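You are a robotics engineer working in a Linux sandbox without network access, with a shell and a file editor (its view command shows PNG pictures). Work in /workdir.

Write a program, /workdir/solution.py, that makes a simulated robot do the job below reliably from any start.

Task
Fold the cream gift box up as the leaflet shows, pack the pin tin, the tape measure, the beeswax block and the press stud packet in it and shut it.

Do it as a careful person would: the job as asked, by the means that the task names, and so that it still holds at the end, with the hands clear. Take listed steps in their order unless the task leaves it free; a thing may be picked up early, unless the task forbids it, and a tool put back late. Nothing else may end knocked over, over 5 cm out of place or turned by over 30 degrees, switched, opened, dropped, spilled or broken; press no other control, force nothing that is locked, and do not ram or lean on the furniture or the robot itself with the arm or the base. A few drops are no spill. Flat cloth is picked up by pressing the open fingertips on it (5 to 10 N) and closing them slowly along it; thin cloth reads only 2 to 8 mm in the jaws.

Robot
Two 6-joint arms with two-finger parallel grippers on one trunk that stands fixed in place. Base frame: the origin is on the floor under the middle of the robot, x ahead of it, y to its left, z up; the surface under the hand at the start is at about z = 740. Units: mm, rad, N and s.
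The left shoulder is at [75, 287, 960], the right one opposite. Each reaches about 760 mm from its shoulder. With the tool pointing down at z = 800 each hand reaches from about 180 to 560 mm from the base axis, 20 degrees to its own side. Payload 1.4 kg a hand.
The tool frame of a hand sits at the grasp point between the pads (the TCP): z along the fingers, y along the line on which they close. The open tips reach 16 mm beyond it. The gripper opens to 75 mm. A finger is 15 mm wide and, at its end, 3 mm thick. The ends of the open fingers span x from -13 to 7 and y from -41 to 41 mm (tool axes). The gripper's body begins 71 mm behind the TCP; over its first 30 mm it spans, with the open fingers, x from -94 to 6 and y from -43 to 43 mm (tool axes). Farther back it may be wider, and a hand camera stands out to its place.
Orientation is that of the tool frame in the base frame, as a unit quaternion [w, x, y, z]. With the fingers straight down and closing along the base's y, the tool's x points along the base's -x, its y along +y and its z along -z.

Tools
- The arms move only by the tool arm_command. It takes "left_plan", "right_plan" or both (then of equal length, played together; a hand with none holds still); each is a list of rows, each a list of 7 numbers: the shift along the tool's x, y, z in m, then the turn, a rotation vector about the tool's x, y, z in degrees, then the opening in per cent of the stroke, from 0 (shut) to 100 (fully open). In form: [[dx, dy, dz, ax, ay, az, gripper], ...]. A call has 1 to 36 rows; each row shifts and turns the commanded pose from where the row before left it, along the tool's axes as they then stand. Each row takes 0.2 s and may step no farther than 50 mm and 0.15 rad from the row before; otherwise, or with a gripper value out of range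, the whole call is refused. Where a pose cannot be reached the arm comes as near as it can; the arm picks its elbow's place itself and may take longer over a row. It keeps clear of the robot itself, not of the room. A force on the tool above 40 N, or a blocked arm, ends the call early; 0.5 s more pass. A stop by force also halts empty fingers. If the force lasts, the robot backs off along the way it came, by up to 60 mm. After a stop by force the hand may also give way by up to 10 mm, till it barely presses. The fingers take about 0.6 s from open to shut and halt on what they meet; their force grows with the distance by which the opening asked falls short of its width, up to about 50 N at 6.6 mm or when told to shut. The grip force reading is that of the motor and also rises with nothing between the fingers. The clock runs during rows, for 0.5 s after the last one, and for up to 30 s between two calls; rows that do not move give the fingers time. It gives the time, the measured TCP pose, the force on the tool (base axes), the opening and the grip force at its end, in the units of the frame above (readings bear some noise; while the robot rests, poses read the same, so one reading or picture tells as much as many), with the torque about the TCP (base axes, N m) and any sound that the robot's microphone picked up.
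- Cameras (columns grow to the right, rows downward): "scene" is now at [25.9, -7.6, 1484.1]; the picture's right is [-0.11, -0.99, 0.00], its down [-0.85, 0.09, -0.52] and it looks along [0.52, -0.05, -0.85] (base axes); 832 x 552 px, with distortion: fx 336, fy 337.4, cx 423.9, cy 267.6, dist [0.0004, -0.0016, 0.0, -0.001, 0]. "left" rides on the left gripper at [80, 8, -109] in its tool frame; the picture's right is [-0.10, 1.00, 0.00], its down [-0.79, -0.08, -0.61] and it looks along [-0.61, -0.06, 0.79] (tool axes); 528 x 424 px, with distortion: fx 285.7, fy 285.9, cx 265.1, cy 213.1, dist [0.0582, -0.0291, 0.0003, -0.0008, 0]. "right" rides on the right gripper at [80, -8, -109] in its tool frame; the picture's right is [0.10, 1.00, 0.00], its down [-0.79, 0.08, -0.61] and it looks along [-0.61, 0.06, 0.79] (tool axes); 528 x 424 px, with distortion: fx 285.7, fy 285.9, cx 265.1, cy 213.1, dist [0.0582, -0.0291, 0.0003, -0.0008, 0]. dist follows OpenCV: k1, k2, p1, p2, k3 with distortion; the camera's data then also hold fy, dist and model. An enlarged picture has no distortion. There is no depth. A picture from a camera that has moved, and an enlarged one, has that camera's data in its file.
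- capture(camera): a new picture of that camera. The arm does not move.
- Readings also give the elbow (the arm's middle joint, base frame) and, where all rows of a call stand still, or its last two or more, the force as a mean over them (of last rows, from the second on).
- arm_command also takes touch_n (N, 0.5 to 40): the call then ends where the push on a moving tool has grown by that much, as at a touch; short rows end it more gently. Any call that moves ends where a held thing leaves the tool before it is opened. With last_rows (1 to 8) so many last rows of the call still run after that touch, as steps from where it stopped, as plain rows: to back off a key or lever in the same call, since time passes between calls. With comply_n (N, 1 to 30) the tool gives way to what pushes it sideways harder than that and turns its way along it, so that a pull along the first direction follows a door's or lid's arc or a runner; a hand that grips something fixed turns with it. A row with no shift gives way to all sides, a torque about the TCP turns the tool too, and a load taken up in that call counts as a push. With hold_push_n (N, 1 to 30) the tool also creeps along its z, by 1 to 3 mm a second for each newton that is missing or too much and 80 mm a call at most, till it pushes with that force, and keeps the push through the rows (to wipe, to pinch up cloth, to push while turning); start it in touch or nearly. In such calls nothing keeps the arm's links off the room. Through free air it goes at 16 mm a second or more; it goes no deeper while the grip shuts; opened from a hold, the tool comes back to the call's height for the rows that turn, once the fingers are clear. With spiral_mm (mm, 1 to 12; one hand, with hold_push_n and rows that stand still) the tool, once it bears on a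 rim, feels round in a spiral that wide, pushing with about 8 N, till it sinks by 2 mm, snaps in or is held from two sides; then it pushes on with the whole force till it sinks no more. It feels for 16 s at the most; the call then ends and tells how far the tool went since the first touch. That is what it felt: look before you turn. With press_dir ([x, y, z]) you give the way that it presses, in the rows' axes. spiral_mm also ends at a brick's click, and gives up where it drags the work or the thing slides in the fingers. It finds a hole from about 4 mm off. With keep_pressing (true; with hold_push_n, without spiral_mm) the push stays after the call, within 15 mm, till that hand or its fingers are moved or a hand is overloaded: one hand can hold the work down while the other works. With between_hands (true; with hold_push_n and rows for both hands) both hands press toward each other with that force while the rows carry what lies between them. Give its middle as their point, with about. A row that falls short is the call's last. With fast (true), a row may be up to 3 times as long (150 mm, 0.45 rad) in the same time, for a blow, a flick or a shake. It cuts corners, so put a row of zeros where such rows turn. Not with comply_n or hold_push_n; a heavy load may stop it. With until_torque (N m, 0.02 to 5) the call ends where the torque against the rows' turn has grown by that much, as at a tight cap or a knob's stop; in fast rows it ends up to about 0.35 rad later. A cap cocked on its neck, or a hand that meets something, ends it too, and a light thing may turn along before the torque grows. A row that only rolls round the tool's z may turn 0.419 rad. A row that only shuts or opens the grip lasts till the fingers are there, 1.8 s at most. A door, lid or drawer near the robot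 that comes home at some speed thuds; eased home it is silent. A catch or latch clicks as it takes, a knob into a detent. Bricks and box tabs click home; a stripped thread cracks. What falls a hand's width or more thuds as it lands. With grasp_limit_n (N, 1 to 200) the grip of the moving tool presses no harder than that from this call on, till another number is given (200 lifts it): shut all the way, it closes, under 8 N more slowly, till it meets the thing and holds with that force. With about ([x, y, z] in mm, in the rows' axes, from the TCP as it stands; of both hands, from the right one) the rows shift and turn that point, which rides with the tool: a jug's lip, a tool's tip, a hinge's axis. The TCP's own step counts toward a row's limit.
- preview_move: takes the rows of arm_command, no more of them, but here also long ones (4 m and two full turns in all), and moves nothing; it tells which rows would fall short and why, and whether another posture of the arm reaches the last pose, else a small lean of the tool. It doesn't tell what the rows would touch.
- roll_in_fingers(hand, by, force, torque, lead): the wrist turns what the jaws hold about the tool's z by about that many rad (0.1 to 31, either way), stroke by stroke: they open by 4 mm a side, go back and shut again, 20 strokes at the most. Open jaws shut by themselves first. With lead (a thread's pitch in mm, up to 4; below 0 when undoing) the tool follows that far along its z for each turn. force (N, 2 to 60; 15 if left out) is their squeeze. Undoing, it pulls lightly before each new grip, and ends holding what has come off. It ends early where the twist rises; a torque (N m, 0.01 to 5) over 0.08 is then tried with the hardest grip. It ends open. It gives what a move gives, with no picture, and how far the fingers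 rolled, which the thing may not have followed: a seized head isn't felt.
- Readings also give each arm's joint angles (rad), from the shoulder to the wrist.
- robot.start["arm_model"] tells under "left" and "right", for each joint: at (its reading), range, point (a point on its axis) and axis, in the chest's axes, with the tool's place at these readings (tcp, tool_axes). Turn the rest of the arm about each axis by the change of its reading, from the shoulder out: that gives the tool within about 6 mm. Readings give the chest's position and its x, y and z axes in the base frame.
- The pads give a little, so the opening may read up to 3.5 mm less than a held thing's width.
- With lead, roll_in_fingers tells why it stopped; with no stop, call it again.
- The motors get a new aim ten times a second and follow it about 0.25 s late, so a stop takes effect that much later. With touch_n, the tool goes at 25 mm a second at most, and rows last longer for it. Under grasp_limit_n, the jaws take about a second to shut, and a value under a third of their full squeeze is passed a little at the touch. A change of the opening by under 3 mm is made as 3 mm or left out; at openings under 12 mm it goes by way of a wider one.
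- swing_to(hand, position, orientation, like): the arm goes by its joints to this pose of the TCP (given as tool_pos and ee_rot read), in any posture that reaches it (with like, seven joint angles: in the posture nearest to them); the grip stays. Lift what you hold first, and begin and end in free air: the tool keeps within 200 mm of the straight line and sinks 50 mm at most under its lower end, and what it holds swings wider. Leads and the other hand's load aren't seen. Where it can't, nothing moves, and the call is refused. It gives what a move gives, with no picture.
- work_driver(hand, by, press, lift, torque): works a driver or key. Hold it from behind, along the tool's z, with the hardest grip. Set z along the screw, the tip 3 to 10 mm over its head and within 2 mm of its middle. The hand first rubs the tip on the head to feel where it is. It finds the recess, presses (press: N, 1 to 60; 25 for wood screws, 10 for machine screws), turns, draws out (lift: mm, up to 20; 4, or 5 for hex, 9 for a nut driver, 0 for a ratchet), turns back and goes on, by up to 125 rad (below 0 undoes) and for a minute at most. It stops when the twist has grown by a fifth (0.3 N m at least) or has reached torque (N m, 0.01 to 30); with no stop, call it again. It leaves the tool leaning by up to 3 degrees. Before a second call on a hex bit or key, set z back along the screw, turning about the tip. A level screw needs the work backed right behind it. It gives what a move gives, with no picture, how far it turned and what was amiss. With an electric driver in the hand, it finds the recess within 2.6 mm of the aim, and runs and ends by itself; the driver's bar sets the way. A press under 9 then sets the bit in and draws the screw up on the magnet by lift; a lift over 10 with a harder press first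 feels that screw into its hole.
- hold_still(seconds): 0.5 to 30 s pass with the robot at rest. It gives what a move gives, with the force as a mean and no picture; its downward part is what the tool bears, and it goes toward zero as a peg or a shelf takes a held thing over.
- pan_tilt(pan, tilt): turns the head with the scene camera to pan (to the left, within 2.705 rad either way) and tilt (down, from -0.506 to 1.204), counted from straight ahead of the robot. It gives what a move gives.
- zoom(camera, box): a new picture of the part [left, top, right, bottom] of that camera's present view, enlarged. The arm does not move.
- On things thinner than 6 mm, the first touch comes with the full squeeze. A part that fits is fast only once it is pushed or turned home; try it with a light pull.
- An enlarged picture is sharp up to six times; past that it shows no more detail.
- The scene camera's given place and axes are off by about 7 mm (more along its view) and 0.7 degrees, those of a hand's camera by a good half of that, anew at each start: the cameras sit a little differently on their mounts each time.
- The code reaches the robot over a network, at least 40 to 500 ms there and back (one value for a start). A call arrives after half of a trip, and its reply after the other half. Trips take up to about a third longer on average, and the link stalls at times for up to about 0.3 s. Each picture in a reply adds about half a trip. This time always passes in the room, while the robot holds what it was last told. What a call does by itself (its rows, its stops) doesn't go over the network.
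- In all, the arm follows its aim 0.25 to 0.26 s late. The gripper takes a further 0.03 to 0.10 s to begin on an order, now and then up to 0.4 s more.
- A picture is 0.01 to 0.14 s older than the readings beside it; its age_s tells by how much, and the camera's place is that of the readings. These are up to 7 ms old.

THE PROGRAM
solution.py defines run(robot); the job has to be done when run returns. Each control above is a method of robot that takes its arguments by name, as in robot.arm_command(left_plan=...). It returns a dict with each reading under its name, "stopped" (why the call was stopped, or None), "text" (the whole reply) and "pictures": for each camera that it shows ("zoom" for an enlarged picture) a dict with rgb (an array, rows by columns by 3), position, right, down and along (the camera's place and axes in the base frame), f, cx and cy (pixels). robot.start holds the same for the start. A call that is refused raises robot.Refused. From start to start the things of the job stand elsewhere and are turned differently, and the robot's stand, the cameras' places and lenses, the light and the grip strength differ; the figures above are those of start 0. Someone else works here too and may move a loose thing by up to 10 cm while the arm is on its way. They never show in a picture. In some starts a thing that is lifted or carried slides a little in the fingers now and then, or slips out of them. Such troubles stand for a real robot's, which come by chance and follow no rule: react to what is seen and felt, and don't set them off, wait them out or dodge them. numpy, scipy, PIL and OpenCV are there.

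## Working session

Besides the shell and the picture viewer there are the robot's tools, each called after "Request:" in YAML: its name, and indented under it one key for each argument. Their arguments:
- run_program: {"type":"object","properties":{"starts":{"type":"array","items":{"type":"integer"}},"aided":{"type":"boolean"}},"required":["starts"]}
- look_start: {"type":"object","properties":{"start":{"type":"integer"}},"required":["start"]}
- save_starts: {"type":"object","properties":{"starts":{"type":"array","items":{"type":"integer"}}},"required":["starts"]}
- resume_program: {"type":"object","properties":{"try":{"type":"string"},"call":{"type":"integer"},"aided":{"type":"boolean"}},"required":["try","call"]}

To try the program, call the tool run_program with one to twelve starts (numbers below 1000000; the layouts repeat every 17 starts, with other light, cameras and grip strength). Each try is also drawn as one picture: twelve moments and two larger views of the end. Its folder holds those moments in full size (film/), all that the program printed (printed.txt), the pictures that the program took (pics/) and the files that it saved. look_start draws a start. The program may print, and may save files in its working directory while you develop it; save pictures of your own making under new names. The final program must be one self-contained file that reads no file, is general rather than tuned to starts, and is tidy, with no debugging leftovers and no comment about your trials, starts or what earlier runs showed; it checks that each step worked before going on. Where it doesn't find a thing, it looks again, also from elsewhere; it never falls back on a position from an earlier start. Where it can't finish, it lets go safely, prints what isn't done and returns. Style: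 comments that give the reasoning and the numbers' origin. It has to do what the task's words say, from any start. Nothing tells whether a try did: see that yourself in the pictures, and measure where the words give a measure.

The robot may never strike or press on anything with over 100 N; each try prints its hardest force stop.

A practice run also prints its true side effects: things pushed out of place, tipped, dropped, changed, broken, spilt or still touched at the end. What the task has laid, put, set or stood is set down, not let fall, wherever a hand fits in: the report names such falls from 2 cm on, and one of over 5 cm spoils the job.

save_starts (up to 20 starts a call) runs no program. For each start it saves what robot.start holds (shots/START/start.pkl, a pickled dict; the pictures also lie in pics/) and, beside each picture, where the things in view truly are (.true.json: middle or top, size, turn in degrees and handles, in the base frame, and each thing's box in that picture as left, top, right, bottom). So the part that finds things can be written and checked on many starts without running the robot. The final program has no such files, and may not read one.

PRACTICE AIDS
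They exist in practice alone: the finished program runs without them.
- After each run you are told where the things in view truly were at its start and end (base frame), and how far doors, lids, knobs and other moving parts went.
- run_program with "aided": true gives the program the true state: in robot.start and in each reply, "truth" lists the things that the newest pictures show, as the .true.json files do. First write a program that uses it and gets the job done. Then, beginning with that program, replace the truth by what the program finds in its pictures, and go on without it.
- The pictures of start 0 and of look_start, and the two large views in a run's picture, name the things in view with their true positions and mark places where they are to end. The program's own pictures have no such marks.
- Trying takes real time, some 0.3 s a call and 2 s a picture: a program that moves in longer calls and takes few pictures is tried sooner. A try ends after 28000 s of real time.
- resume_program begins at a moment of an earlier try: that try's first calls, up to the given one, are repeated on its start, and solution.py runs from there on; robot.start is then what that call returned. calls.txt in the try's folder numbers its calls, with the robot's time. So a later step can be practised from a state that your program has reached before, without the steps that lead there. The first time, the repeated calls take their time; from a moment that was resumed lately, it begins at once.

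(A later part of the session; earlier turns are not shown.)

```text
truly, at the start (base frame, mm): cream gift box middle [483.0, -303.0, 741.0], turned 168.0 degrees; pin tin middle [528.0, 36.0, 749.0], turned 21.0 degrees; cream gift box inside top [483.0, -304.0, 742.0], turned 168.0 degrees; tape measure middle [499.0, 123.0, 750.0], turned -104.0 degrees; beeswax block middle [403.0, 155.0, 749.0], turned 100.0 degrees; press stud packet middle [610.0, 56.0, 749.0], turned 31.0 degrees; cream gift box right front ear middle [385.0, -173.0, 741.0], turned to -0.0 degrees (shut 90.0, open 0.0); cream gift box right side middle [363.0, -277.0, 741.0], turned to 0.0 degrees (shut 90.0, open 0.0); cream gift box front wall middle [506.0, -198.0, 741.0], turned to -0.0 degrees (shut 90.0, open 0.0); cream gift box wall top middle [512.0, -169.0, 741.0], turned to -0.0 degrees (shut 90.0, open 0.0); cream gift box inner wall middle [518.0, -140.0, 741.0], turned to -0.0 degrees (shut 90.0, open 0.0); cream gift box right back ear middle [341.0, -382.0, 741.0], turned to 0.0 degrees (shut 90.0, open 0.0); cream gift box back wall middle [461.0, -408.0, 741.0], turned to -0.0 degrees (shut 90.0, open 0.0); cream gift box left front ear middle [626.0, -224.0, 741.0], turned to -0.0 degrees (shut 90.0, open 0.0); cream gift box left side middle [604.0, -328.0, 741.0], turned to 0.0 degrees (shut 90.0, open 0.0); cream gift box right lid wing middle [327.0, -489.0, 741.0], turned to 0.0 degrees (shut 90.0, open 0.0)
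truly, at the end (base frame, mm): cream gift box middle [361.0, -71.0, 741.0], turned 173.0 degrees; pin tin middle [330.0, 211.0, 749.0], turned 17.0 degrees; cream gift box inside top [361.0, -72.0, 742.0], turned 173.0 degrees; tape measure middle [501.0, 156.0, 750.0], turned -108.0 degrees; beeswax block middle [430.0, 202.0, 749.0], turned 166.0 degrees; press stud packet middle [549.0, 223.0, 749.0], turned 81.0 degrees; cream gift box lid flap middle [326.0, -356.0, 841.0], turned to -8.9 degrees (shut 90.0, open 0.0); cream gift box lid middle [337.0, -266.0, 800.0], turned to -1.1 degrees (shut 90.0, open 0.0); cream gift box right lid wing middle [246.0, -249.0, 821.0], turned to 89.4 degrees (shut 90.0, open 0.0); cream gift box left lid wing middle [429.0, -271.0, 821.0], turned to 90.1 degrees (shut 90.0, open 0.0); cream gift box back wall middle [348.0, -174.0, 754.0], turned to 27.4 degrees (shut 90.0, open 0.0); cream gift box right back ear middle [285.0, -140.0, 768.0], turned to 89.2 degrees (shut 90.0, open 0.0); cream gift box left back ear middle [418.0, -153.0, 768.0], turned to 94.5 degrees (shut 90.0, open 0.0); cream gift box wall top middle [370.0, 6.0, 796.0], turned to 87.0 degrees (shut 90.0, open 0.0); cream gift box front wall middle [370.0, 8.0, 769.0], turned to 89.5 degrees (shut 90.0, open 0.0); cream gift box inner wall middle [370.0, 3.0, 769.0], turned to 92.2 degrees (shut 90.0, open 0.0)
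truly, parts that move: cream gift box right front ear turns from 90 (shut) to 0 (open) degrees: -0 at the start, -61.6 to 160.9 on the way, 89.6 at the end; cream gift box right side turns from 90 (shut) to 0 (open) degrees: 0 at the start, -0.7 to 158.1 on the way, 90.5 at the end; cream gift box front wall turns from 90 (shut) to 0 (open) degrees: -0 at the start, -4 to 90.6 on the way, 89.5 at the end; cream gift box wall top turns from 90 (shut) to 0 (open) degrees: -0 at the start, -0 to 102.7 on the way, 87 at the end; cream gift box inner wall turns from 90 (shut) to 0 (open) degrees: -0 at the start, -0 to 107.3 on the way, 92.2 at the end; cream gift box right back ear turns from 90 (shut) to 0 (open) degrees: 0 at the start, -61.6 to 151.5 on the way, 89.2 at the end; cream gift box back wall turns from 90 (shut) to 0 (open) degrees: -0 at the start, -3.9 to 90.5 on the way, 27.4 at the end; cream gift box left front ear turns from 90 (shut) to 0 (open) degrees: -0 at the start, -41.6 to 161.5 on the way, 89.6 at the end
Trying to fold in the lid's flap: right hand out of reach, approached as far as the arm can: row 3 (row 3: the arm would meet the robot's body; short by 6.0 mm and 0.0 rad)
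Trying to fold in the lid's flap: right hand out of reach, approached as far as the arm can: row 2 (row 2: the arm would meet the robot's body; short by 4.0 mm and 0.0 rad)
Trying to fold in the lid's flap: right hand out of reach, approached as far as the arm can: row 3 (row 3: the arm would meet the robot's body; short by 5.0 mm and 0.0 rad)
Not done: fold in the lid's flap; let go of the tray; pack the four things; shut the lid

start 1715: the program ran to its end; ended at 1364 s after 693 calls; force stops 0; side effects: none; picture: runs/077_start1715/film.png
truly, at the start (base frame, mm): cream gift box middle [478.0, -244.0, 741.0], turned 168.0 degrees; pin tin middle [545.0, 70.0, 749.0], turned 156.0 degrees; cream gift box inside top [478.0, -246.0, 742.0], turned 168.0 degrees; tape measure middle [388.0, 189.0, 750.0], turned 121.0 degrees; beeswax block middle [343.0, 13.0, 749.0], turned 147.0 degrees; press stud packet middle [629.0, 165.0, 749.0], turned 149.0 degrees; cream gift box right front ear middle [379.0, -115.0, 741.0], turned to -0.0 degrees (shut 90.0, open 0.0); cream gift box right side middle [357.0, -219.0, 741.0], turned to 0.0 degrees (shut 90.0, open 0.0); cream gift box front wall middle [500.0, -139.0, 741.0], turned to -0.0 degrees (shut 90.0, open 0.0); cream gift box wall top middle [506.0, -110.0, 741.0], turned to -0.0 degrees (shut 90.0, open 0.0); cream gift box right back ear middle [336.0, -323.0, 741.0], turned to 0.0 degrees (shut 90.0, open 0.0); cream gift box inner wall middle [512.0, -81.0, 741.0], turned to -0.0 degrees (shut 90.0, open 0.0); cream gift box back wall middle [456.0, -349.0, 741.0], turned to -0.0 degrees (shut 90.0, open 0.0); cream gift box left front ear middle [621.0, -165.0, 741.0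], turned to -0.0 degrees (shut 90.0, open 0.0); cream gift box left side middle [599.0, -270.0, 741.0], turned to 0.0 degrees (shut 90.0, open 0.0); cream gift box right lid wing middle [323.0, -431.0, 741.0], turned to 0.0 degrees (shut 90.0, open 0.0)
truly, at the end (base frame, mm): cream gift box middle [363.0, -68.0, 741.0], turned 173.0 degrees; tape measure middle [330.0, -34.0, 752.0], turned 39.0 degrees; press stud packet middle [401.0, -107.0, 751.0], turned 83.0 degrees; cream gift box back wall middle [353.0, -148.0, 769.0], turned to 87.9 degrees (shut 90.0, open 0.0); cream gift box left back ear middle [419.0, -153.0, 768.0], turned to 89.5 degrees (shut 90.0, open 0.0); cream gift box wall top middle [372.0, 9.0, 796.0], turned to 87.1 degrees (shut 90.0, open 0.0); cream gift box front wall middle [372.0, 11.0, 769.0], turned to 89.5 degrees (shut 90.0, open 0.0); cream gift box inner wall middle [372.0, 6.0, 769.0], turned to 92.2 degrees (shut 90.0, open 0.0); cream gift box lid flap middle [371.0, 2.0, 766.0], turned to 85.5 degrees (shut 90.0, open 0.0)
truly, parts that move: cream gift box right front ear turns from 90 (shut) to 0 (open) degrees: -0 at the start, -57.8 to 160.5 on the way, 89.6 at the end; cream gift box right side turns from 90 (shut) to 0 (open) degrees: 0 at the start, -0.4 to 157.1 on the way, 90.5 at the end; cream gift box front wall turns from 90 (shut) to 0 (open) degrees: -0 at the start, -4.9 to 90.6 on the way, 89.5 at the end; cream gift box wall top turns from 90 (shut) to 0 (open) degrees: -0 at the start, -0 to 102.7 on the way, 87.1 at the end; cream gift box right back ear turns from 90 (shut) to 0 (open) degrees: 0 at the start, -57.8 to 150 on the way, 89.6 at the end; cream gift box inner wall turns from 90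 (shut) to 0 (open) degrees: -0 at the start, -0 to 107.9 on the way, 92.2 at the end; cream gift box back wall turns from 90 (shut) to 0 (open) degrees: -0 at the start, -3.2 to 90.5 on the way, 87.9 at the end; cream gift box left front ear turns from 90 (shut) to 0 (open) degrees: -0 at the start, -31.8 to 160.8 on the way, 89.6 at the end
Trying to fold in the lid's flap: right hand out of reach, approached as far as the arm can: row 3 (row 3: the arm would meet the robot's body; short by 9.0 mm and 0.0 rad)
Trying to fold in the lid's flap: right hand out of reach, approached as far as the arm can: row 3 (row 3: the arm would meet the robot's body; short by 9.0 mm and 0.0 rad)
The box is folded, packed and shut.

start 1716: the program ran to its end; ended at 1143 s after 545 calls; force stops 0; side effects: none; picture: runs/077_start1716/film.png
truly, at the start (base frame, mm): cream gift box middle [507.0, -151.0, 741.0], turned 166.0 degrees; pin tin middle [397.0, 346.0, 749.0], turned 56.0 degrees; cream gift box inside top [507.0, -152.0, 742.0], turned 166.0 degrees; tape measure middle [413.0, 259.0, 750.0], turned 92.0 degrees; beeswax block middle [515.0, 148.0, 749.0], turned 62.0 degrees; press stud packet middle [418.0, 163.0, 749.0], turned -55.0 degrees; cream gift box right side middle [388.0, -121.0, 741.0], turned to 0.0 degrees (shut 90.0, open 0.0); cream gift box right front ear middle [414.0, -17.0, 741.0], turned to -0.0 degrees (shut 90.0, open 0.0); cream gift box right back ear middle [362.0, -224.0, 741.0], turned to 0.0 degrees (shut 90.0, open 0.0); cream gift box front wall middle [534.0, -47.0, 741.0], turned to -0.0 degrees (shut 90.0, open 0.0); cream gift box wall top middle [541.0, -18.0, 741.0], turned to -0.0 degrees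 (shut 90.0, open 0.0); cream gift box back wall middle [481.0, -255.0, 741.0], turned to -0.0 degrees (shut 90.0, open 0.0); cream gift box inner wall middle [548.0, 11.0, 741.0], turned to -0.0 degrees (shut 90.0, open 0.0); cream gift box right lid wing middle [344.0, -331.0, 741.0], turned to 0.0 degrees (shut 90.0, open 0.0); cream gift box lid middle [456.0, -355.0, 741.0], turned to 0.0 degrees (shut 90.0, open 0.0); cream gift box left side middle [627.0, -181.0, 741.0], turned to 0.0 degrees (shut 90.0, open 0.0)
truly, at the end (base frame, mm): cream gift box middle [355.0, -67.0, 741.0], turned 174.0 degrees; pin tin middle [397.0, 346.0, 749.0], turned 56.0 degrees; cream gift box inside top [355.0, -68.0, 742.0], turned 174.0 degrees; tape measure middle [413.0, 259.0, 750.0], turned 92.0 degrees; beeswax block middle [515.0, 148.0, 749.0], turned 62.0 degrees; press stud packet middle [359.0, 174.0, 749.0], turned -22.0 degrees; cream gift box lid flap middle [322.0, -361.0, 820.0], turned to -9.0 degrees (shut 90.0, open 0.0); cream gift box lid middle [332.0, -268.0, 788.0], turned to 0.6 degrees (shut 90.0, open 0.0); cream gift box right lid wing middle [241.0, -253.0, 809.0], turned to 89.9 degrees (shut 90.0, open 0.0); cream gift box left lid wing middle [425.0, -274.0, 809.0], turned to 90.2 degrees (shut 90.0, open 0.0); cream gift box back wall middle [343.0, -172.0, 751.0], turned to 20.6 degrees (shut 90.0, open 0.0); cream gift box right back ear middle [280.0, -136.0, 769.0], turned to 90.2 degrees (shut 90.0, open 0.0); cream gift box left back ear middle [413.0, -149.0, 769.0], turned to 94.6 degrees (shut 90.0, open 0.0); cream gift box wall top middle [364.0, 10.0, 796.0], turned to 86.5 degrees (shut 90.0, open 0.0); cream gift box front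 wall middle [364.0, 12.0, 769.0], turned to 89.5 degrees (shut 90.0, open 0.0); cream gift box inner wall middle [363.0, 7.0, 769.0], turned to 92.8 degrees (shut 90.0, open 0.0)
truly, parts that move: cream gift box right side turns from 90 (shut) to 0 (open) degrees: 0 at the start, -1.2 to 157.2 on the way, 89.5 at the end; cream gift box right front ear turns from 90 (shut) to 0 (open) degrees: -0 at the start, -58.1 to 162.4 on the way, 89.6 at the end; cream gift box right back ear turns from 90 (shut) to 0 (open) degrees: 0 at the start, -58 to 153.4 on the way, 90.2 at the end; cream gift box front wall turns from 90 (shut) to 0 (open) degrees: -0 at the start, -5 to 91 on the way, 89.5 at the end; cream gift box wall top turns from 90 (shut) to 0 (open) degrees: -0 at the start, -0 to 101.3 on the way, 86.5 at the end; cream gift box back wall turns from 90 (shut) to 0 (open) degrees: -0 at the start, -3.5 to 90.5 on the way, 20.6 at the end; cream gift box inner wall turns from 90 (shut) to 0 (open) degrees: -0 at the start, -0 to 105.6 on the way, 92.8 at the end; cream gift box right lid wing turns from 90 (shut) to 0 (open) degrees: 0 at the start, -0.1 to 158.5 on the way, 89.9 at the end
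Trying to fold in the lid's flap: right hand out of reach, approached as far as the arm can: row 3 (row 3: the arm would meet the robot's body; short by 10.0 mm and 0.0 rad)
Trying to fold in the lid's flap: right hand out of reach, approached as far as the arm can: row 3 (row 3: the arm would meet the robot's body; short by 9.0 mm and 0.0 rad)
Trying to fold in the lid's flap: right hand out of reach, approached as far as the arm can: row 3 (row 3: the arm would meet the robot's body; short by 4.0 mm and 0.0 rad)
Not done: fold in the lid's flap; let go of the tray; pack the four things; shut the lid

start 1704: the program ran to its end; ended at 1428 s after 692 calls; force stops 0; side effects: none; picture: runs/077_start1704/film.png
truly, at the start (base frame, mm): cream gift box middle [430.0, -228.0, 741.0], turned 151.0 degrees; pin tin middle [330.0, 142.0, 749.0], turned -143.0 degrees; cream gift box inside top [430.0, -229.0, 742.0], turned 151.0 degrees; tape measure middle [538.0, 242.0, 750.0], turned 146.0 degrees; beeswax block middle [278.0, -45.0, 749.0], turned -81.0 degrees; press stud packet middle [559.0, 126.0, 749.0], turned 48.0 degrees; cream gift box right side middle [322.0, -168.0, 741.0], turned to 0.0 degrees (shut 90.0, open 0.0); cream gift box right front ear middle [375.0, -75.0, 741.0], turned to -0.0 degrees (shut 90.0, open 0.0); cream gift box front wall middle [483.0, -135.0, 741.0], turned to -0.0 degrees (shut 90.0, open 0.0); cream gift box right back ear middle [271.0, -261.0, 741.0], turned to 0.0 degrees (shut 90.0, open 0.0); cream gift box wall top middle [497.0, -109.0, 741.0], turned to -0.0 degrees (shut 90.0, open 0.0); cream gift box back wall middle [378.0, -322.0, 741.0], turned to -0.0 degrees (shut 90.0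, open 0.0); cream gift box inner wall middle [512.0, -83.0, 741.0], turned to -0.0 degrees (shut 90.0, open 0.0); cream gift box left side middle [538.0, -289.0, 741.0], turned to 0.0 degrees (shut 90.0, open 0.0); cream gift box left front ear middle [590.0, -196.0, 741.0], turned to -0.0 degrees (shut 90.0, open 0.0); cream gift box right lid wing middle [226.0, -359.0, 741.0], turned to 0.0 degrees (shut 90.0, open 0.0)
truly, at the end (base frame, mm): cream gift box middle [372.0, -78.0, 741.0], turned 172.0 degrees; tape measure middle [342.0, -45.0, 752.0], turned 49.0 degrees; cream gift box back wall middle [361.0, -158.0, 769.0], turned to 87.9 degrees (shut 90.0, open 0.0); cream gift box wall top middle [383.0, -1.0, 796.0], turned to 86.9 degrees (shut 90.0, open 0.0); cream gift box front wall middle [383.0, 1.0, 769.0], turned to 89.5 degrees (shut 90.0, open 0.0); cream gift box inner wall middle [382.0, -4.0, 769.0], turned to 92.3 degrees (shut 90.0, open 0.0); cream gift box lid flap middle [382.0, -7.0, 766.0], turned to 85.5 degrees (shut 90.0, open 0.0); cream gift box lid middle [371.0, -83.0, 793.0], turned to 94.4 degrees (shut 90.0, open 0.0)
truly, parts that move: cream gift box right side turns from 90 (shut) to 0 (open) degrees: 0 at the start, 0 to 158.2 on the way, 90.5 at the end; cream gift box right front ear turns from 90 (shut) to 0 (open) degrees: -0 at the start, -61.7 to 161 on the way, 89.6 at the end; cream gift box front wall turns from 90 (shut) to 0 (open) degrees: -0 at the start, -4.9 to 90.6 on the way, 89.5 at the end; cream gift box right back ear turns from 90 (shut) to 0 (open) degrees: 0 at the start, -61.6 to 158 on the way, 89.6 at the end; cream gift box wall top turns from 90 (shut) to 0 (open) degrees: -0 at the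 start, -0 to 102.6 on the way, 86.9 at the end; cream gift box back wall turns from 90 (shut) to 0 (open) degrees: -0 at the start, -4.3 to 90.5 on the way, 87.9 at the end; cream gift box inner wall turns from 90 (shut) to 0 (open) degrees: -0 at the start, -0 to 109.5 on the way, 92.3 at the end; cream gift box left side turns from 90 (shut) to 0 (open) degrees: 0 at the start, 0 to 148.1 on the way, 89.6 at the end
The box is folded, packed and shut.
```

```bash
cd /workdir && ls runs/077_start1700; tail -42 runs/077_start1700/calls.txt | cut -c1-200; ls runs/077_start1700/pics | tail -5; ls runs/077_start1700/film
```

```text
calls.txt
film
film.png
pics
printed.txt
solution.py
522 1092.2 s arm_command
523 1095.9 s arm_command
524 1097.6 s arm_command
525 1100.9 s arm_command
526 1104.5 s arm_command
527 1104.7 s zoom
528 1108.0 s arm_command
529 1109.1 s arm_command
530 1110.1 s arm_command
531 1113.8 s arm_command
532 1114.0 s zoom
533 1116.5 s arm_command
534 1117.5 s arm_command
535 1118.6 s arm_command
536 1119.6 s arm_command
537 1119.8 s zoom
538 1123.7 s arm_command
539 1124.8 s arm_command
540 1125.6 s arm_command
541 1127.3 s arm_command
542 1128.2 s arm_command
543 1129.8 s arm_command
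544 1131.5 s arm_command
545 1135.2 s arm_command
546 1136.8 s arm_command
547 1140.3 s arm_command
548 1144.0 s arm_command
549 1144.1 s zoom
550 1147.4 s arm_command
551 1148.5 s arm_command
552 1151.7 s arm_command
553 1151.9 s zoom
554 1155.8 s arm_command
555 1157.0 s arm_command
556 1157.9 s arm_command
557 1159.5 s arm_command
558 1160.4 s arm_command
559 1162.1 s arm_command
560 1163.9 s arm_command
561 1167.6 s arm_command
562 1169.3 s arm_command
563 1172.8 s arm_command
594_zoom.png
606_zoom.json
606_zoom.png
611_zoom.json
611_zoom.png
00_0s.png
01_34s.png
02_87s.png
03_131s.png
04_186s.png
05_270s.png
06_416s.png
07_576s.png
08_716s.png
09_840s.png
10_1035s.png
11_1173s.png
```

View /workdir/runs/077_start1713/film.png

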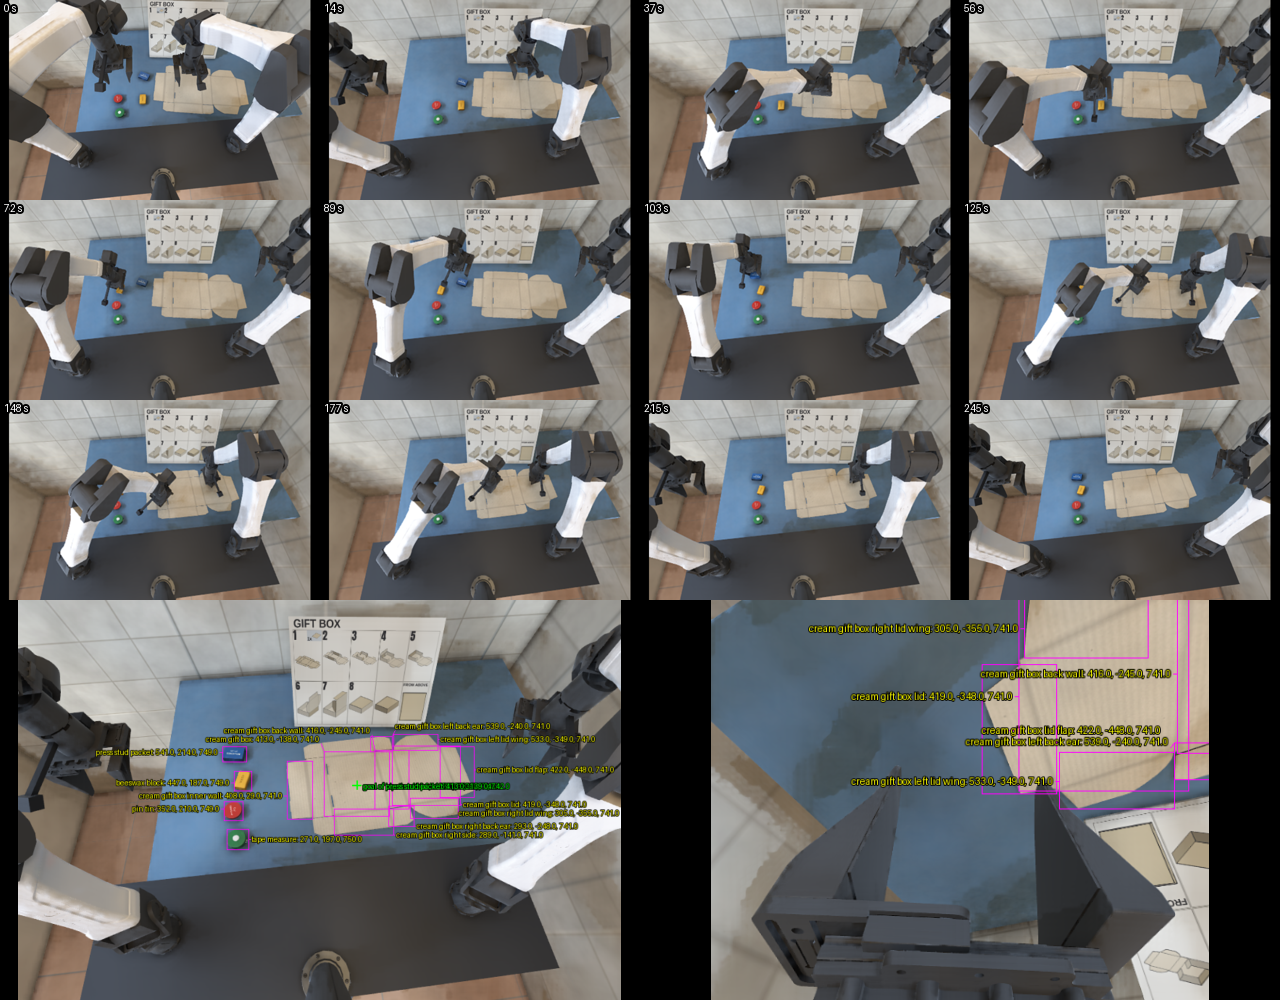

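```bash
cd /workdir; ls; ls dev; wc -l dev/p*.py; cat dev/p1_base.py
```

```text
dev
log.pkl
m1.png
m2.png
old
pics
runs
shots
solution.py
start0
states.pkl
coll.py
dbg.py
dry.py
ed.py
evl.py
final_a.txt
geo.py
jl.py
jstat.py
lab.py
lg.sh
mk.py
mont.py
ov.py
p1_base.py
p2_model.py
p3_place.py
p4_items.py
p5_fold.py
p6_run.py
pic.py
sc.py
t0.py
topview.py
v1.py
wrap.py
x1.py
x2.py
x3.py
x4.py
x5.py
x6.py
  323 dev/p1_base.py
  445 dev/p2_model.py
  260 dev/p3_place.py
  205 dev/p4_items.py
  618 dev/p5_fold.py
   60 dev/p6_run.py
   10 dev/pic.py
 1921 total
"""Fold the cream gift box as its leaflet shows, pack the four sewing things in it and shut it.

The box is modelled as stiff panels joined by creases. One filter holds the box's place, its creases' angles and
the robot's own errors, and is fed with the card's outline in the pictures; every fold is judged by a look at it,
and made again if it has not held. Card springs back, so each crease is bent well past the angle that it is to keep.

The arms are soft and have no force sensor. Way points therefore carry the force that the fingertips are to exert,
which becomes a lead of the command through the joints' stiffness, and a contact is told by how far the tips lag.

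Units: mm, N, s, and degrees unless rad is stated. The box's sizes are measured on the flat blank; stiffness,
friction, spring-back and tints are measured properties of this robot and this card.
"""
import re
from collections import namedtuple
from functools import partial

import cv2
import numpy as np
from scipy.spatial.transform import Rotation

Y, Z = np.eye(3)[1:]
SIDES = ("left", "right")
DOWN = np.diag([-1.0, 1.0, -1.0])       # fingers straight down, camera toward the robot
TIP = np.array([0.0, 0.0, 16.0])        # middle of the fingers' ends in the tool frame
TABLE_Z = 740.0
TRUNK = np.array([150.0, 845.0])        # x and z of the front top edge of the robot's stand


class Trouble(Exception):
    """A step did not work and could not be put right."""


def unit(v):
    return np.asarray(v, float) / np.linalg.norm(v)


def turn(vector):
    """Rotation matrix of a rotation vector in rad."""
    return cv2.Rodrigues(np.asarray(vector, float))[0]


def rot(axis, degrees):
    return turn(unit(axis) * np.radians(degrees))


def rotvec(matrix):
    return Rotation.from_matrix(matrix).as_rotvec()


def from_quat(q):
    return Rotation.from_quat([q[1], q[2], q[3], q[0]]).as_matrix()


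def cs(degrees):
    return np.array([np.cos(np.radians(degrees)), np.sin(np.radians(degrees))])


def bearing(vector):
    return np.degrees(np.arctan2(vector[1], vector[0]))


def heading(degrees):
    return np.r_[cs(degrees), 0.0]


def tool(yaw, lean=0.0, toward=None):
    """Fingers down with their slanted side facing `yaw`, then leant so that the tips lead to `toward`."""
    return rot(np.cross(heading(yaw if toward is None else toward), Z), lean) @ rot(Z, yaw) @ DOWN


# ---------------------------------------------------------------- arms

# A way point: where the fingertips truly go, the opening in mm and the force that they exert there.
Way = namedtuple("Way", "p R grip push", defaults=(None, None, None))

JOINTS = [0, 1, 3, 4, 5, 6]             # the third of the seven listed joints is fixed
# Dry friction keeps each joint this far (rad) behind its command, and the gears have this much play.
DEAD_BAND = np.array([0.007, 0.022, 0.016, 0.014, 0.012, 0.012])
SAG = np.array([0.0, 0.0, -0.006, 0.001, 0.0, 0.0])     # the same from the forearm's weight, whichever way it goes
BACKLASH = np.array([0.003, 0.001, 0.0008, 0.001, 0.0025, 0.001])
STIFFNESS = np.array([80.0, 80.0, 80.0, 10.0, 10.0, 10.0])      # N m / rad


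class Arm:
    """Kinematics of one arm, and the command that its joints hold."""

    def __init__(self, start, side):
        model = start["arm_model"][side]
        chest = np.array(start["chest position"])
        self.side = side
        self.q0 = np.array(model["at"])[JOINTS]
        self.limits = np.array(model["range"])[JOINTS]
        self.points = np.array(model["point"])[JOINTS] + chest
        self.axes = np.array([unit(a) for a in np.array(model["axis"])[JOINTS]])
        self.R0 = Rotation.from_matrix(np.array(model["tool_axes"]).T).as_matrix()
        self.tip0 = np.array(model["tcp"]) + chest + self.R0 @ TIP
        self.offset = np.zeros(6)       # true joint angles less the read ones, found from pictures
        self.lead = SAG + [-DEAD_BAND, DEAD_BAND]       # command less reading, going down and going up
        self.grip = start[side + "_width"]
        self.read(start)
        self.reset()

    def read(self, reply):
        q = np.array(reply[self.side + "_joint angles"])[JOINTS]
        # The tool's place is given more finely than the angles, so it refines them.
        p, R, J, _ = self.fk(q)
        miss = np.array(reply[self.side + "_tool_pos"]) + R @ TIP - p
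        self.q = q + J[:3].T @ np.linalg.solve(J[:3] @ J[:3].T + 1e4 * np.eye(3), miss)
        self.width = reply[self.side + "_width"]
        self.force = np.array(reply[self.side + "_contact_force"])

    def reset(self):
        """Take the measured pose as the commanded one, as the robot does after a stop."""
        self.command = self.q.copy()
        self.relax()

    def relax(self):
        """Aim at where the arm stands, so that it bears on nothing."""
        self.aim = self.q.copy()        # the reading that is wanted, plus what the push adds
        self.drag = np.zeros(6)         # -1 .. 1: the way in which each joint last went
        self.way = Way(*self.pose(), self.grip, np.zeros(3))

    def fk(self, q):
        """Fingertips' place, tool axes, Jacobian and joint places."""
        R, t, points, axes = np.eye(3), np.zeros(3), [], []
        for point, axis, angle in zip(self.points, self.axes, q - self.q0):
            points.append(R @ point + t)
            axes.append(R @ axis)
            step = turn(axis * angle)
            t = t + R @ (point - step @ point)
            R = R @ step
        p, points, axes = R @ self.tip0 + t, np.array(points), np.array(axes)
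        return p, R @ self.R0, np.vstack([np.cross(axes, p - points).T, axes.T]), points

    def ik(self, p, R, q):
        """Joint angles for a pose, from q on, or None."""
        weight = np.array([1, 1, 1, 200, 200, 200.0])
        for _ in range(40):
            p1, R1, J, _ = self.fk(q)
            miss = np.r_[p - p1, cv2.Rodrigues(R @ R1.T)[0].ravel()] * weight
            if np.abs(miss).max() < 0.02:
                return q
            J = J * weight[:, None]
            step = np.linalg.solve(J.T @ J + 25 * np.eye(6), J.T @ miss)
            q = q + step * min(1.0, 0.4 / np.abs(step).max())
        return None

    def true_q(self, offset=None):
        return self.q + (self.offset if offset is None else offset) - BACKLASH * self.drag

    def pose(self):
        """Where the fingertips truly are."""
        return self.fk(self.true_q())[:2]

    def miss(self):
        return np.linalg.norm(self.pose()[0] - self.way.p)

    def leeway(self, q):
        """How far, in rad, true joint angles are from the nearest end of a range."""
        return np.minimum(q - self.offset - self.limits[:, 0], self.limits[:, 1] - q + self.offset).min()

    def can(self, way):
        """Whether a pose is in reach, elbow up, with the hand camera clear of the trunk and the shoulder."""
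        q = self.ik(way.p, way.R, self.aim + self.offset)
        if q is None or q[2] < 0.6:
            return False
        camera = way.p + way.R @ (np.array([86.0, 0.0, -116.0]) - TIP)
        return (self.leeway(q) > 0.08 and np.linalg.norm(np.maximum(camera[[0, 2]] - TRUNK, 0)) > 32
                and np.linalg.norm((camera - self.points[0])[:2]) > 90)

    def gets_through(self, ways):
        """How many of these way points, taken in turn, the joints' ranges allow."""
        q = self.aim + self.offset
        for count, way in enumerate(ways):
            q = self.ik(way.p, way.R, q)
            if q is None or self.leeway(q) < 0.03:
                return count
        return len(ways)

    def radial(self, p):
        """Heading and distance of a place from the shoulder."""
        d = p[:2] - self.points[0][:2]
        return bearing(d), np.linalg.norm(d)

    def give(self, direction):
        """The tips' yield, mm per N, under a force along a direction."""
        J = self.fk(self.q)[2][:3]
        return J @ (J / STIFFNESS).T @ direction / 1000

    def steps(self, ways, speed, spin):
        """The way points cut into rows of at most `speed` mm and `spin` rad."""
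        rows, a = [], self.way
        for way in ways:
            b = Way(*(old if new is None else new for old, new in zip(a, way)))
            d = rotvec(a.R.T @ b.R)
            n = int(np.ceil(max(np.linalg.norm(b.p - a.p) / speed, np.linalg.norm(d) / spin,
                                np.linalg.norm(b.push - a.push) / 5.0, 1.0)))
            rows += [Way(a.p + (b.p - a.p) * k, a.R @ turn(d * k), b.grip, a.push + (b.push - a.push) * k)
                     for k in np.arange(1, n + 1) / n]
            a = b
        return rows

    def commands(self, rows):
        """For each row (command, aim, drag): the command leads the wanted angles by the dead band."""
        out, aim, drag, q = [], self.aim, self.drag, self.aim + self.offset
        for way in rows:
            q = self.ik(way.p, way.R, q)
            if q is None:
                raise Trouble(f"the {self.side} hand cannot reach {np.round(way.p)}")
            new = q - self.offset + self.fk(q)[2][:3].T @ way.push / 1000 / STIFFNESS
            drag = np.clip(drag + (new - aim) / 0.002, -1, 1)
            aim = new
            lead = np.abs(drag) * np.where(drag > 0, self.lead[1], self.lead[0])
            command = aim + lead + BACKLASH * drag
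            if np.any(command < self.limits[:, 0]) or np.any(command > self.limits[:, 1]):
                raise Trouble(f"the {self.side} arm would pass a joint's end at {np.round(way.p)}")
            out.append((command, aim, drag))
        return out

    def row(self, q_from, q_to, grip):
        (p0, R0), (p1, R1) = self.fk(q_from)[:2], self.fk(q_to)[:2]
        shift = R0.T @ (p1 - R1 @ TIP - p0 + R0 @ TIP) / 1000
        opening = np.clip(grip / 0.75, 0, 100)
        return [float(x) for x in (*shift, *np.degrees(rotvec(R0.T @ R1)), opening)]


def row_share(row):
    """A row's size as a share of the largest allowed one (50 mm, 0.15 rad, less a margin)."""
    return max(np.linalg.norm(row[:3]) / 0.048, np.linalg.norm(row[3:6]) / 8.3)


class Rig:
    """Moves both hands along way points."""

    def __init__(self, robot):
        self.robot = robot
        self.arms = {side: Arm(robot.start, side) for side in SIDES}
        self.clicks = 0

    def note(self, reply):
        self.clicks += str(reply.get("heard")).count("click")
        for arm in self.arms.values():
            arm.read(reply)
        return reply

    def move(self, speed=30.0, spin=0.12, rest=1, squeeze=None, settle=False, **ways):
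        """Go along the way points, `speed` mm and `spin` rad a row at most, and stand for `rest` rows."""
        tracks = {side: self.arms[side].steps(w, speed, spin) for side, w in ways.items()}
        count = max(map(len, tracks.values())) + rest
        tracks = {side: t + t[-1:] * (count - len(t)) for side, t in tracks.items()}
        arms = {side: self.arms[side] for side in tracks}
        plans = {side: arms[side].commands(t) for side, t in tracks.items()}
        done = 0
        while done < count:
            rows, owners = {side: [] for side in arms}, []
            for i in range(done, count):
                # Where joints turn round, the command jumps across their dead bands: split such rows.
                parts = int(max(row_share(arm.row(arm.command, plans[s][i][0], 0)) for s, arm in arms.items())) + 1
                if len(owners) + parts > 36:
                    break
                owners += [i] * parts
                for side, arm in arms.items():
                    qs = np.linspace(arm.command, plans[side][i][0], parts + 1)
                    rows[side] += [arm.row(a, b, tracks[side][i].grip) for a, b in zip(qs, qs[1:])]
                    arm.command, arm.aim, arm.drag = plans[side][i]
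                    arm.way, arm.grip = tracks[side][i], tracks[side][i].grip
            limit, squeeze = {"grasp_limit_n": squeeze} if squeeze else {}, None
            reply = self.note(self.robot.arm_command(**{side + "_plan": r for side, r in rows.items()}, **limit))
            stop, done = reply["stopped"] or "", owners[-1] + 1
            short = re.search(r".*(out of reach|would meet).*", reply["text"])
            if "left the tool" in stop:
                # Card that is only steered between the fingers ends calls this way too: carry on.
                # Any stop sets both arms' commands back, so the other arm has to be told again too.
                for side, arm in self.arms.items():
                    if side not in arms:
                        arms[side], tracks[side] = arm, [arm.way] * count
                        plans[side] = [(arm.command, arm.aim, arm.drag)] * count
                    arm.command = arm.q.copy()
                row = re.search(r"row (\d+)", stop)
                done = min(owners[min(int(row[1]), len(owners)) - 1 if row else -1] + 1, count - 1)
            elif stop or short:
                for arm in self.arms.values() if stop else arms.values():
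                    arm.reset()
                raise Trouble(stop or short[0])
        if settle:
            self.settle(*ways)

    def wait(self, seconds):
        self.note(self.robot.hold_still(seconds=seconds))

    def let_go(self, side, opening):
        """Take the load off the arm first, so that it does not spring away when the jaws open."""
        self.arms[side].relax()
        self.move(rest=0, **{side: [Way(None)]})
        self.move(rest=3, squeeze=200, **{side: [Way(None, grip=opening)]})

    def settle(self, *sides, within=1.5):
        """In free air: learn the dead bands from what is left over, till the tips are where they should be."""
        arms = [self.arms[side] for side in sides]
        leads, shifts = {arm: arm.lead.copy() for arm in arms}, dict.fromkeys(arms, 0.0)
        for _ in range(3):
            late = [arm for arm in arms if arm.miss() > within]
            if not late:
                return
            for arm in late:
                left_over = arm.aim - (arm.q - BACKLASH * arm.drag)
                if np.any(np.abs(left_over) > 2 * DEAD_BAND + 0.01):
                    # Too much for friction: the robot's command is not where it was thought to be.
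                    arm.command, shifts[arm] = arm.command - left_over, shifts[arm] + left_over
                    continue
                for j in np.flatnonzero(np.abs(left_over) > 0.001):
                    if abs(arm.drag[j]) == 1:
                        k = int(arm.drag[j] > 0)
                        arm.lead[k, j] += 0.4 * left_over[j]
                    if left_over[j] * arm.drag[j] > 0 or abs(left_over[j]) > 0.003:
                        arm.drag[j] = np.sign(left_over[j])
                arm.lead = SAG + np.clip(arm.lead - SAG, *(np.outer(k, DEAD_BAND) for k in ([-1.6, 0.5], [-0.5, 1.6])))
            self.move(rest=1, **{arm.side: [Way(None)] for arm in late})
        for arm in arms:
            if arm.miss() > 11:     # it was not in free air, so what was learnt is wrong
                arm.lead, arm.command = leads[arm], arm.command + shifts[arm]
                raise Trouble(f"the {arm.side} hand is held up by something")
```

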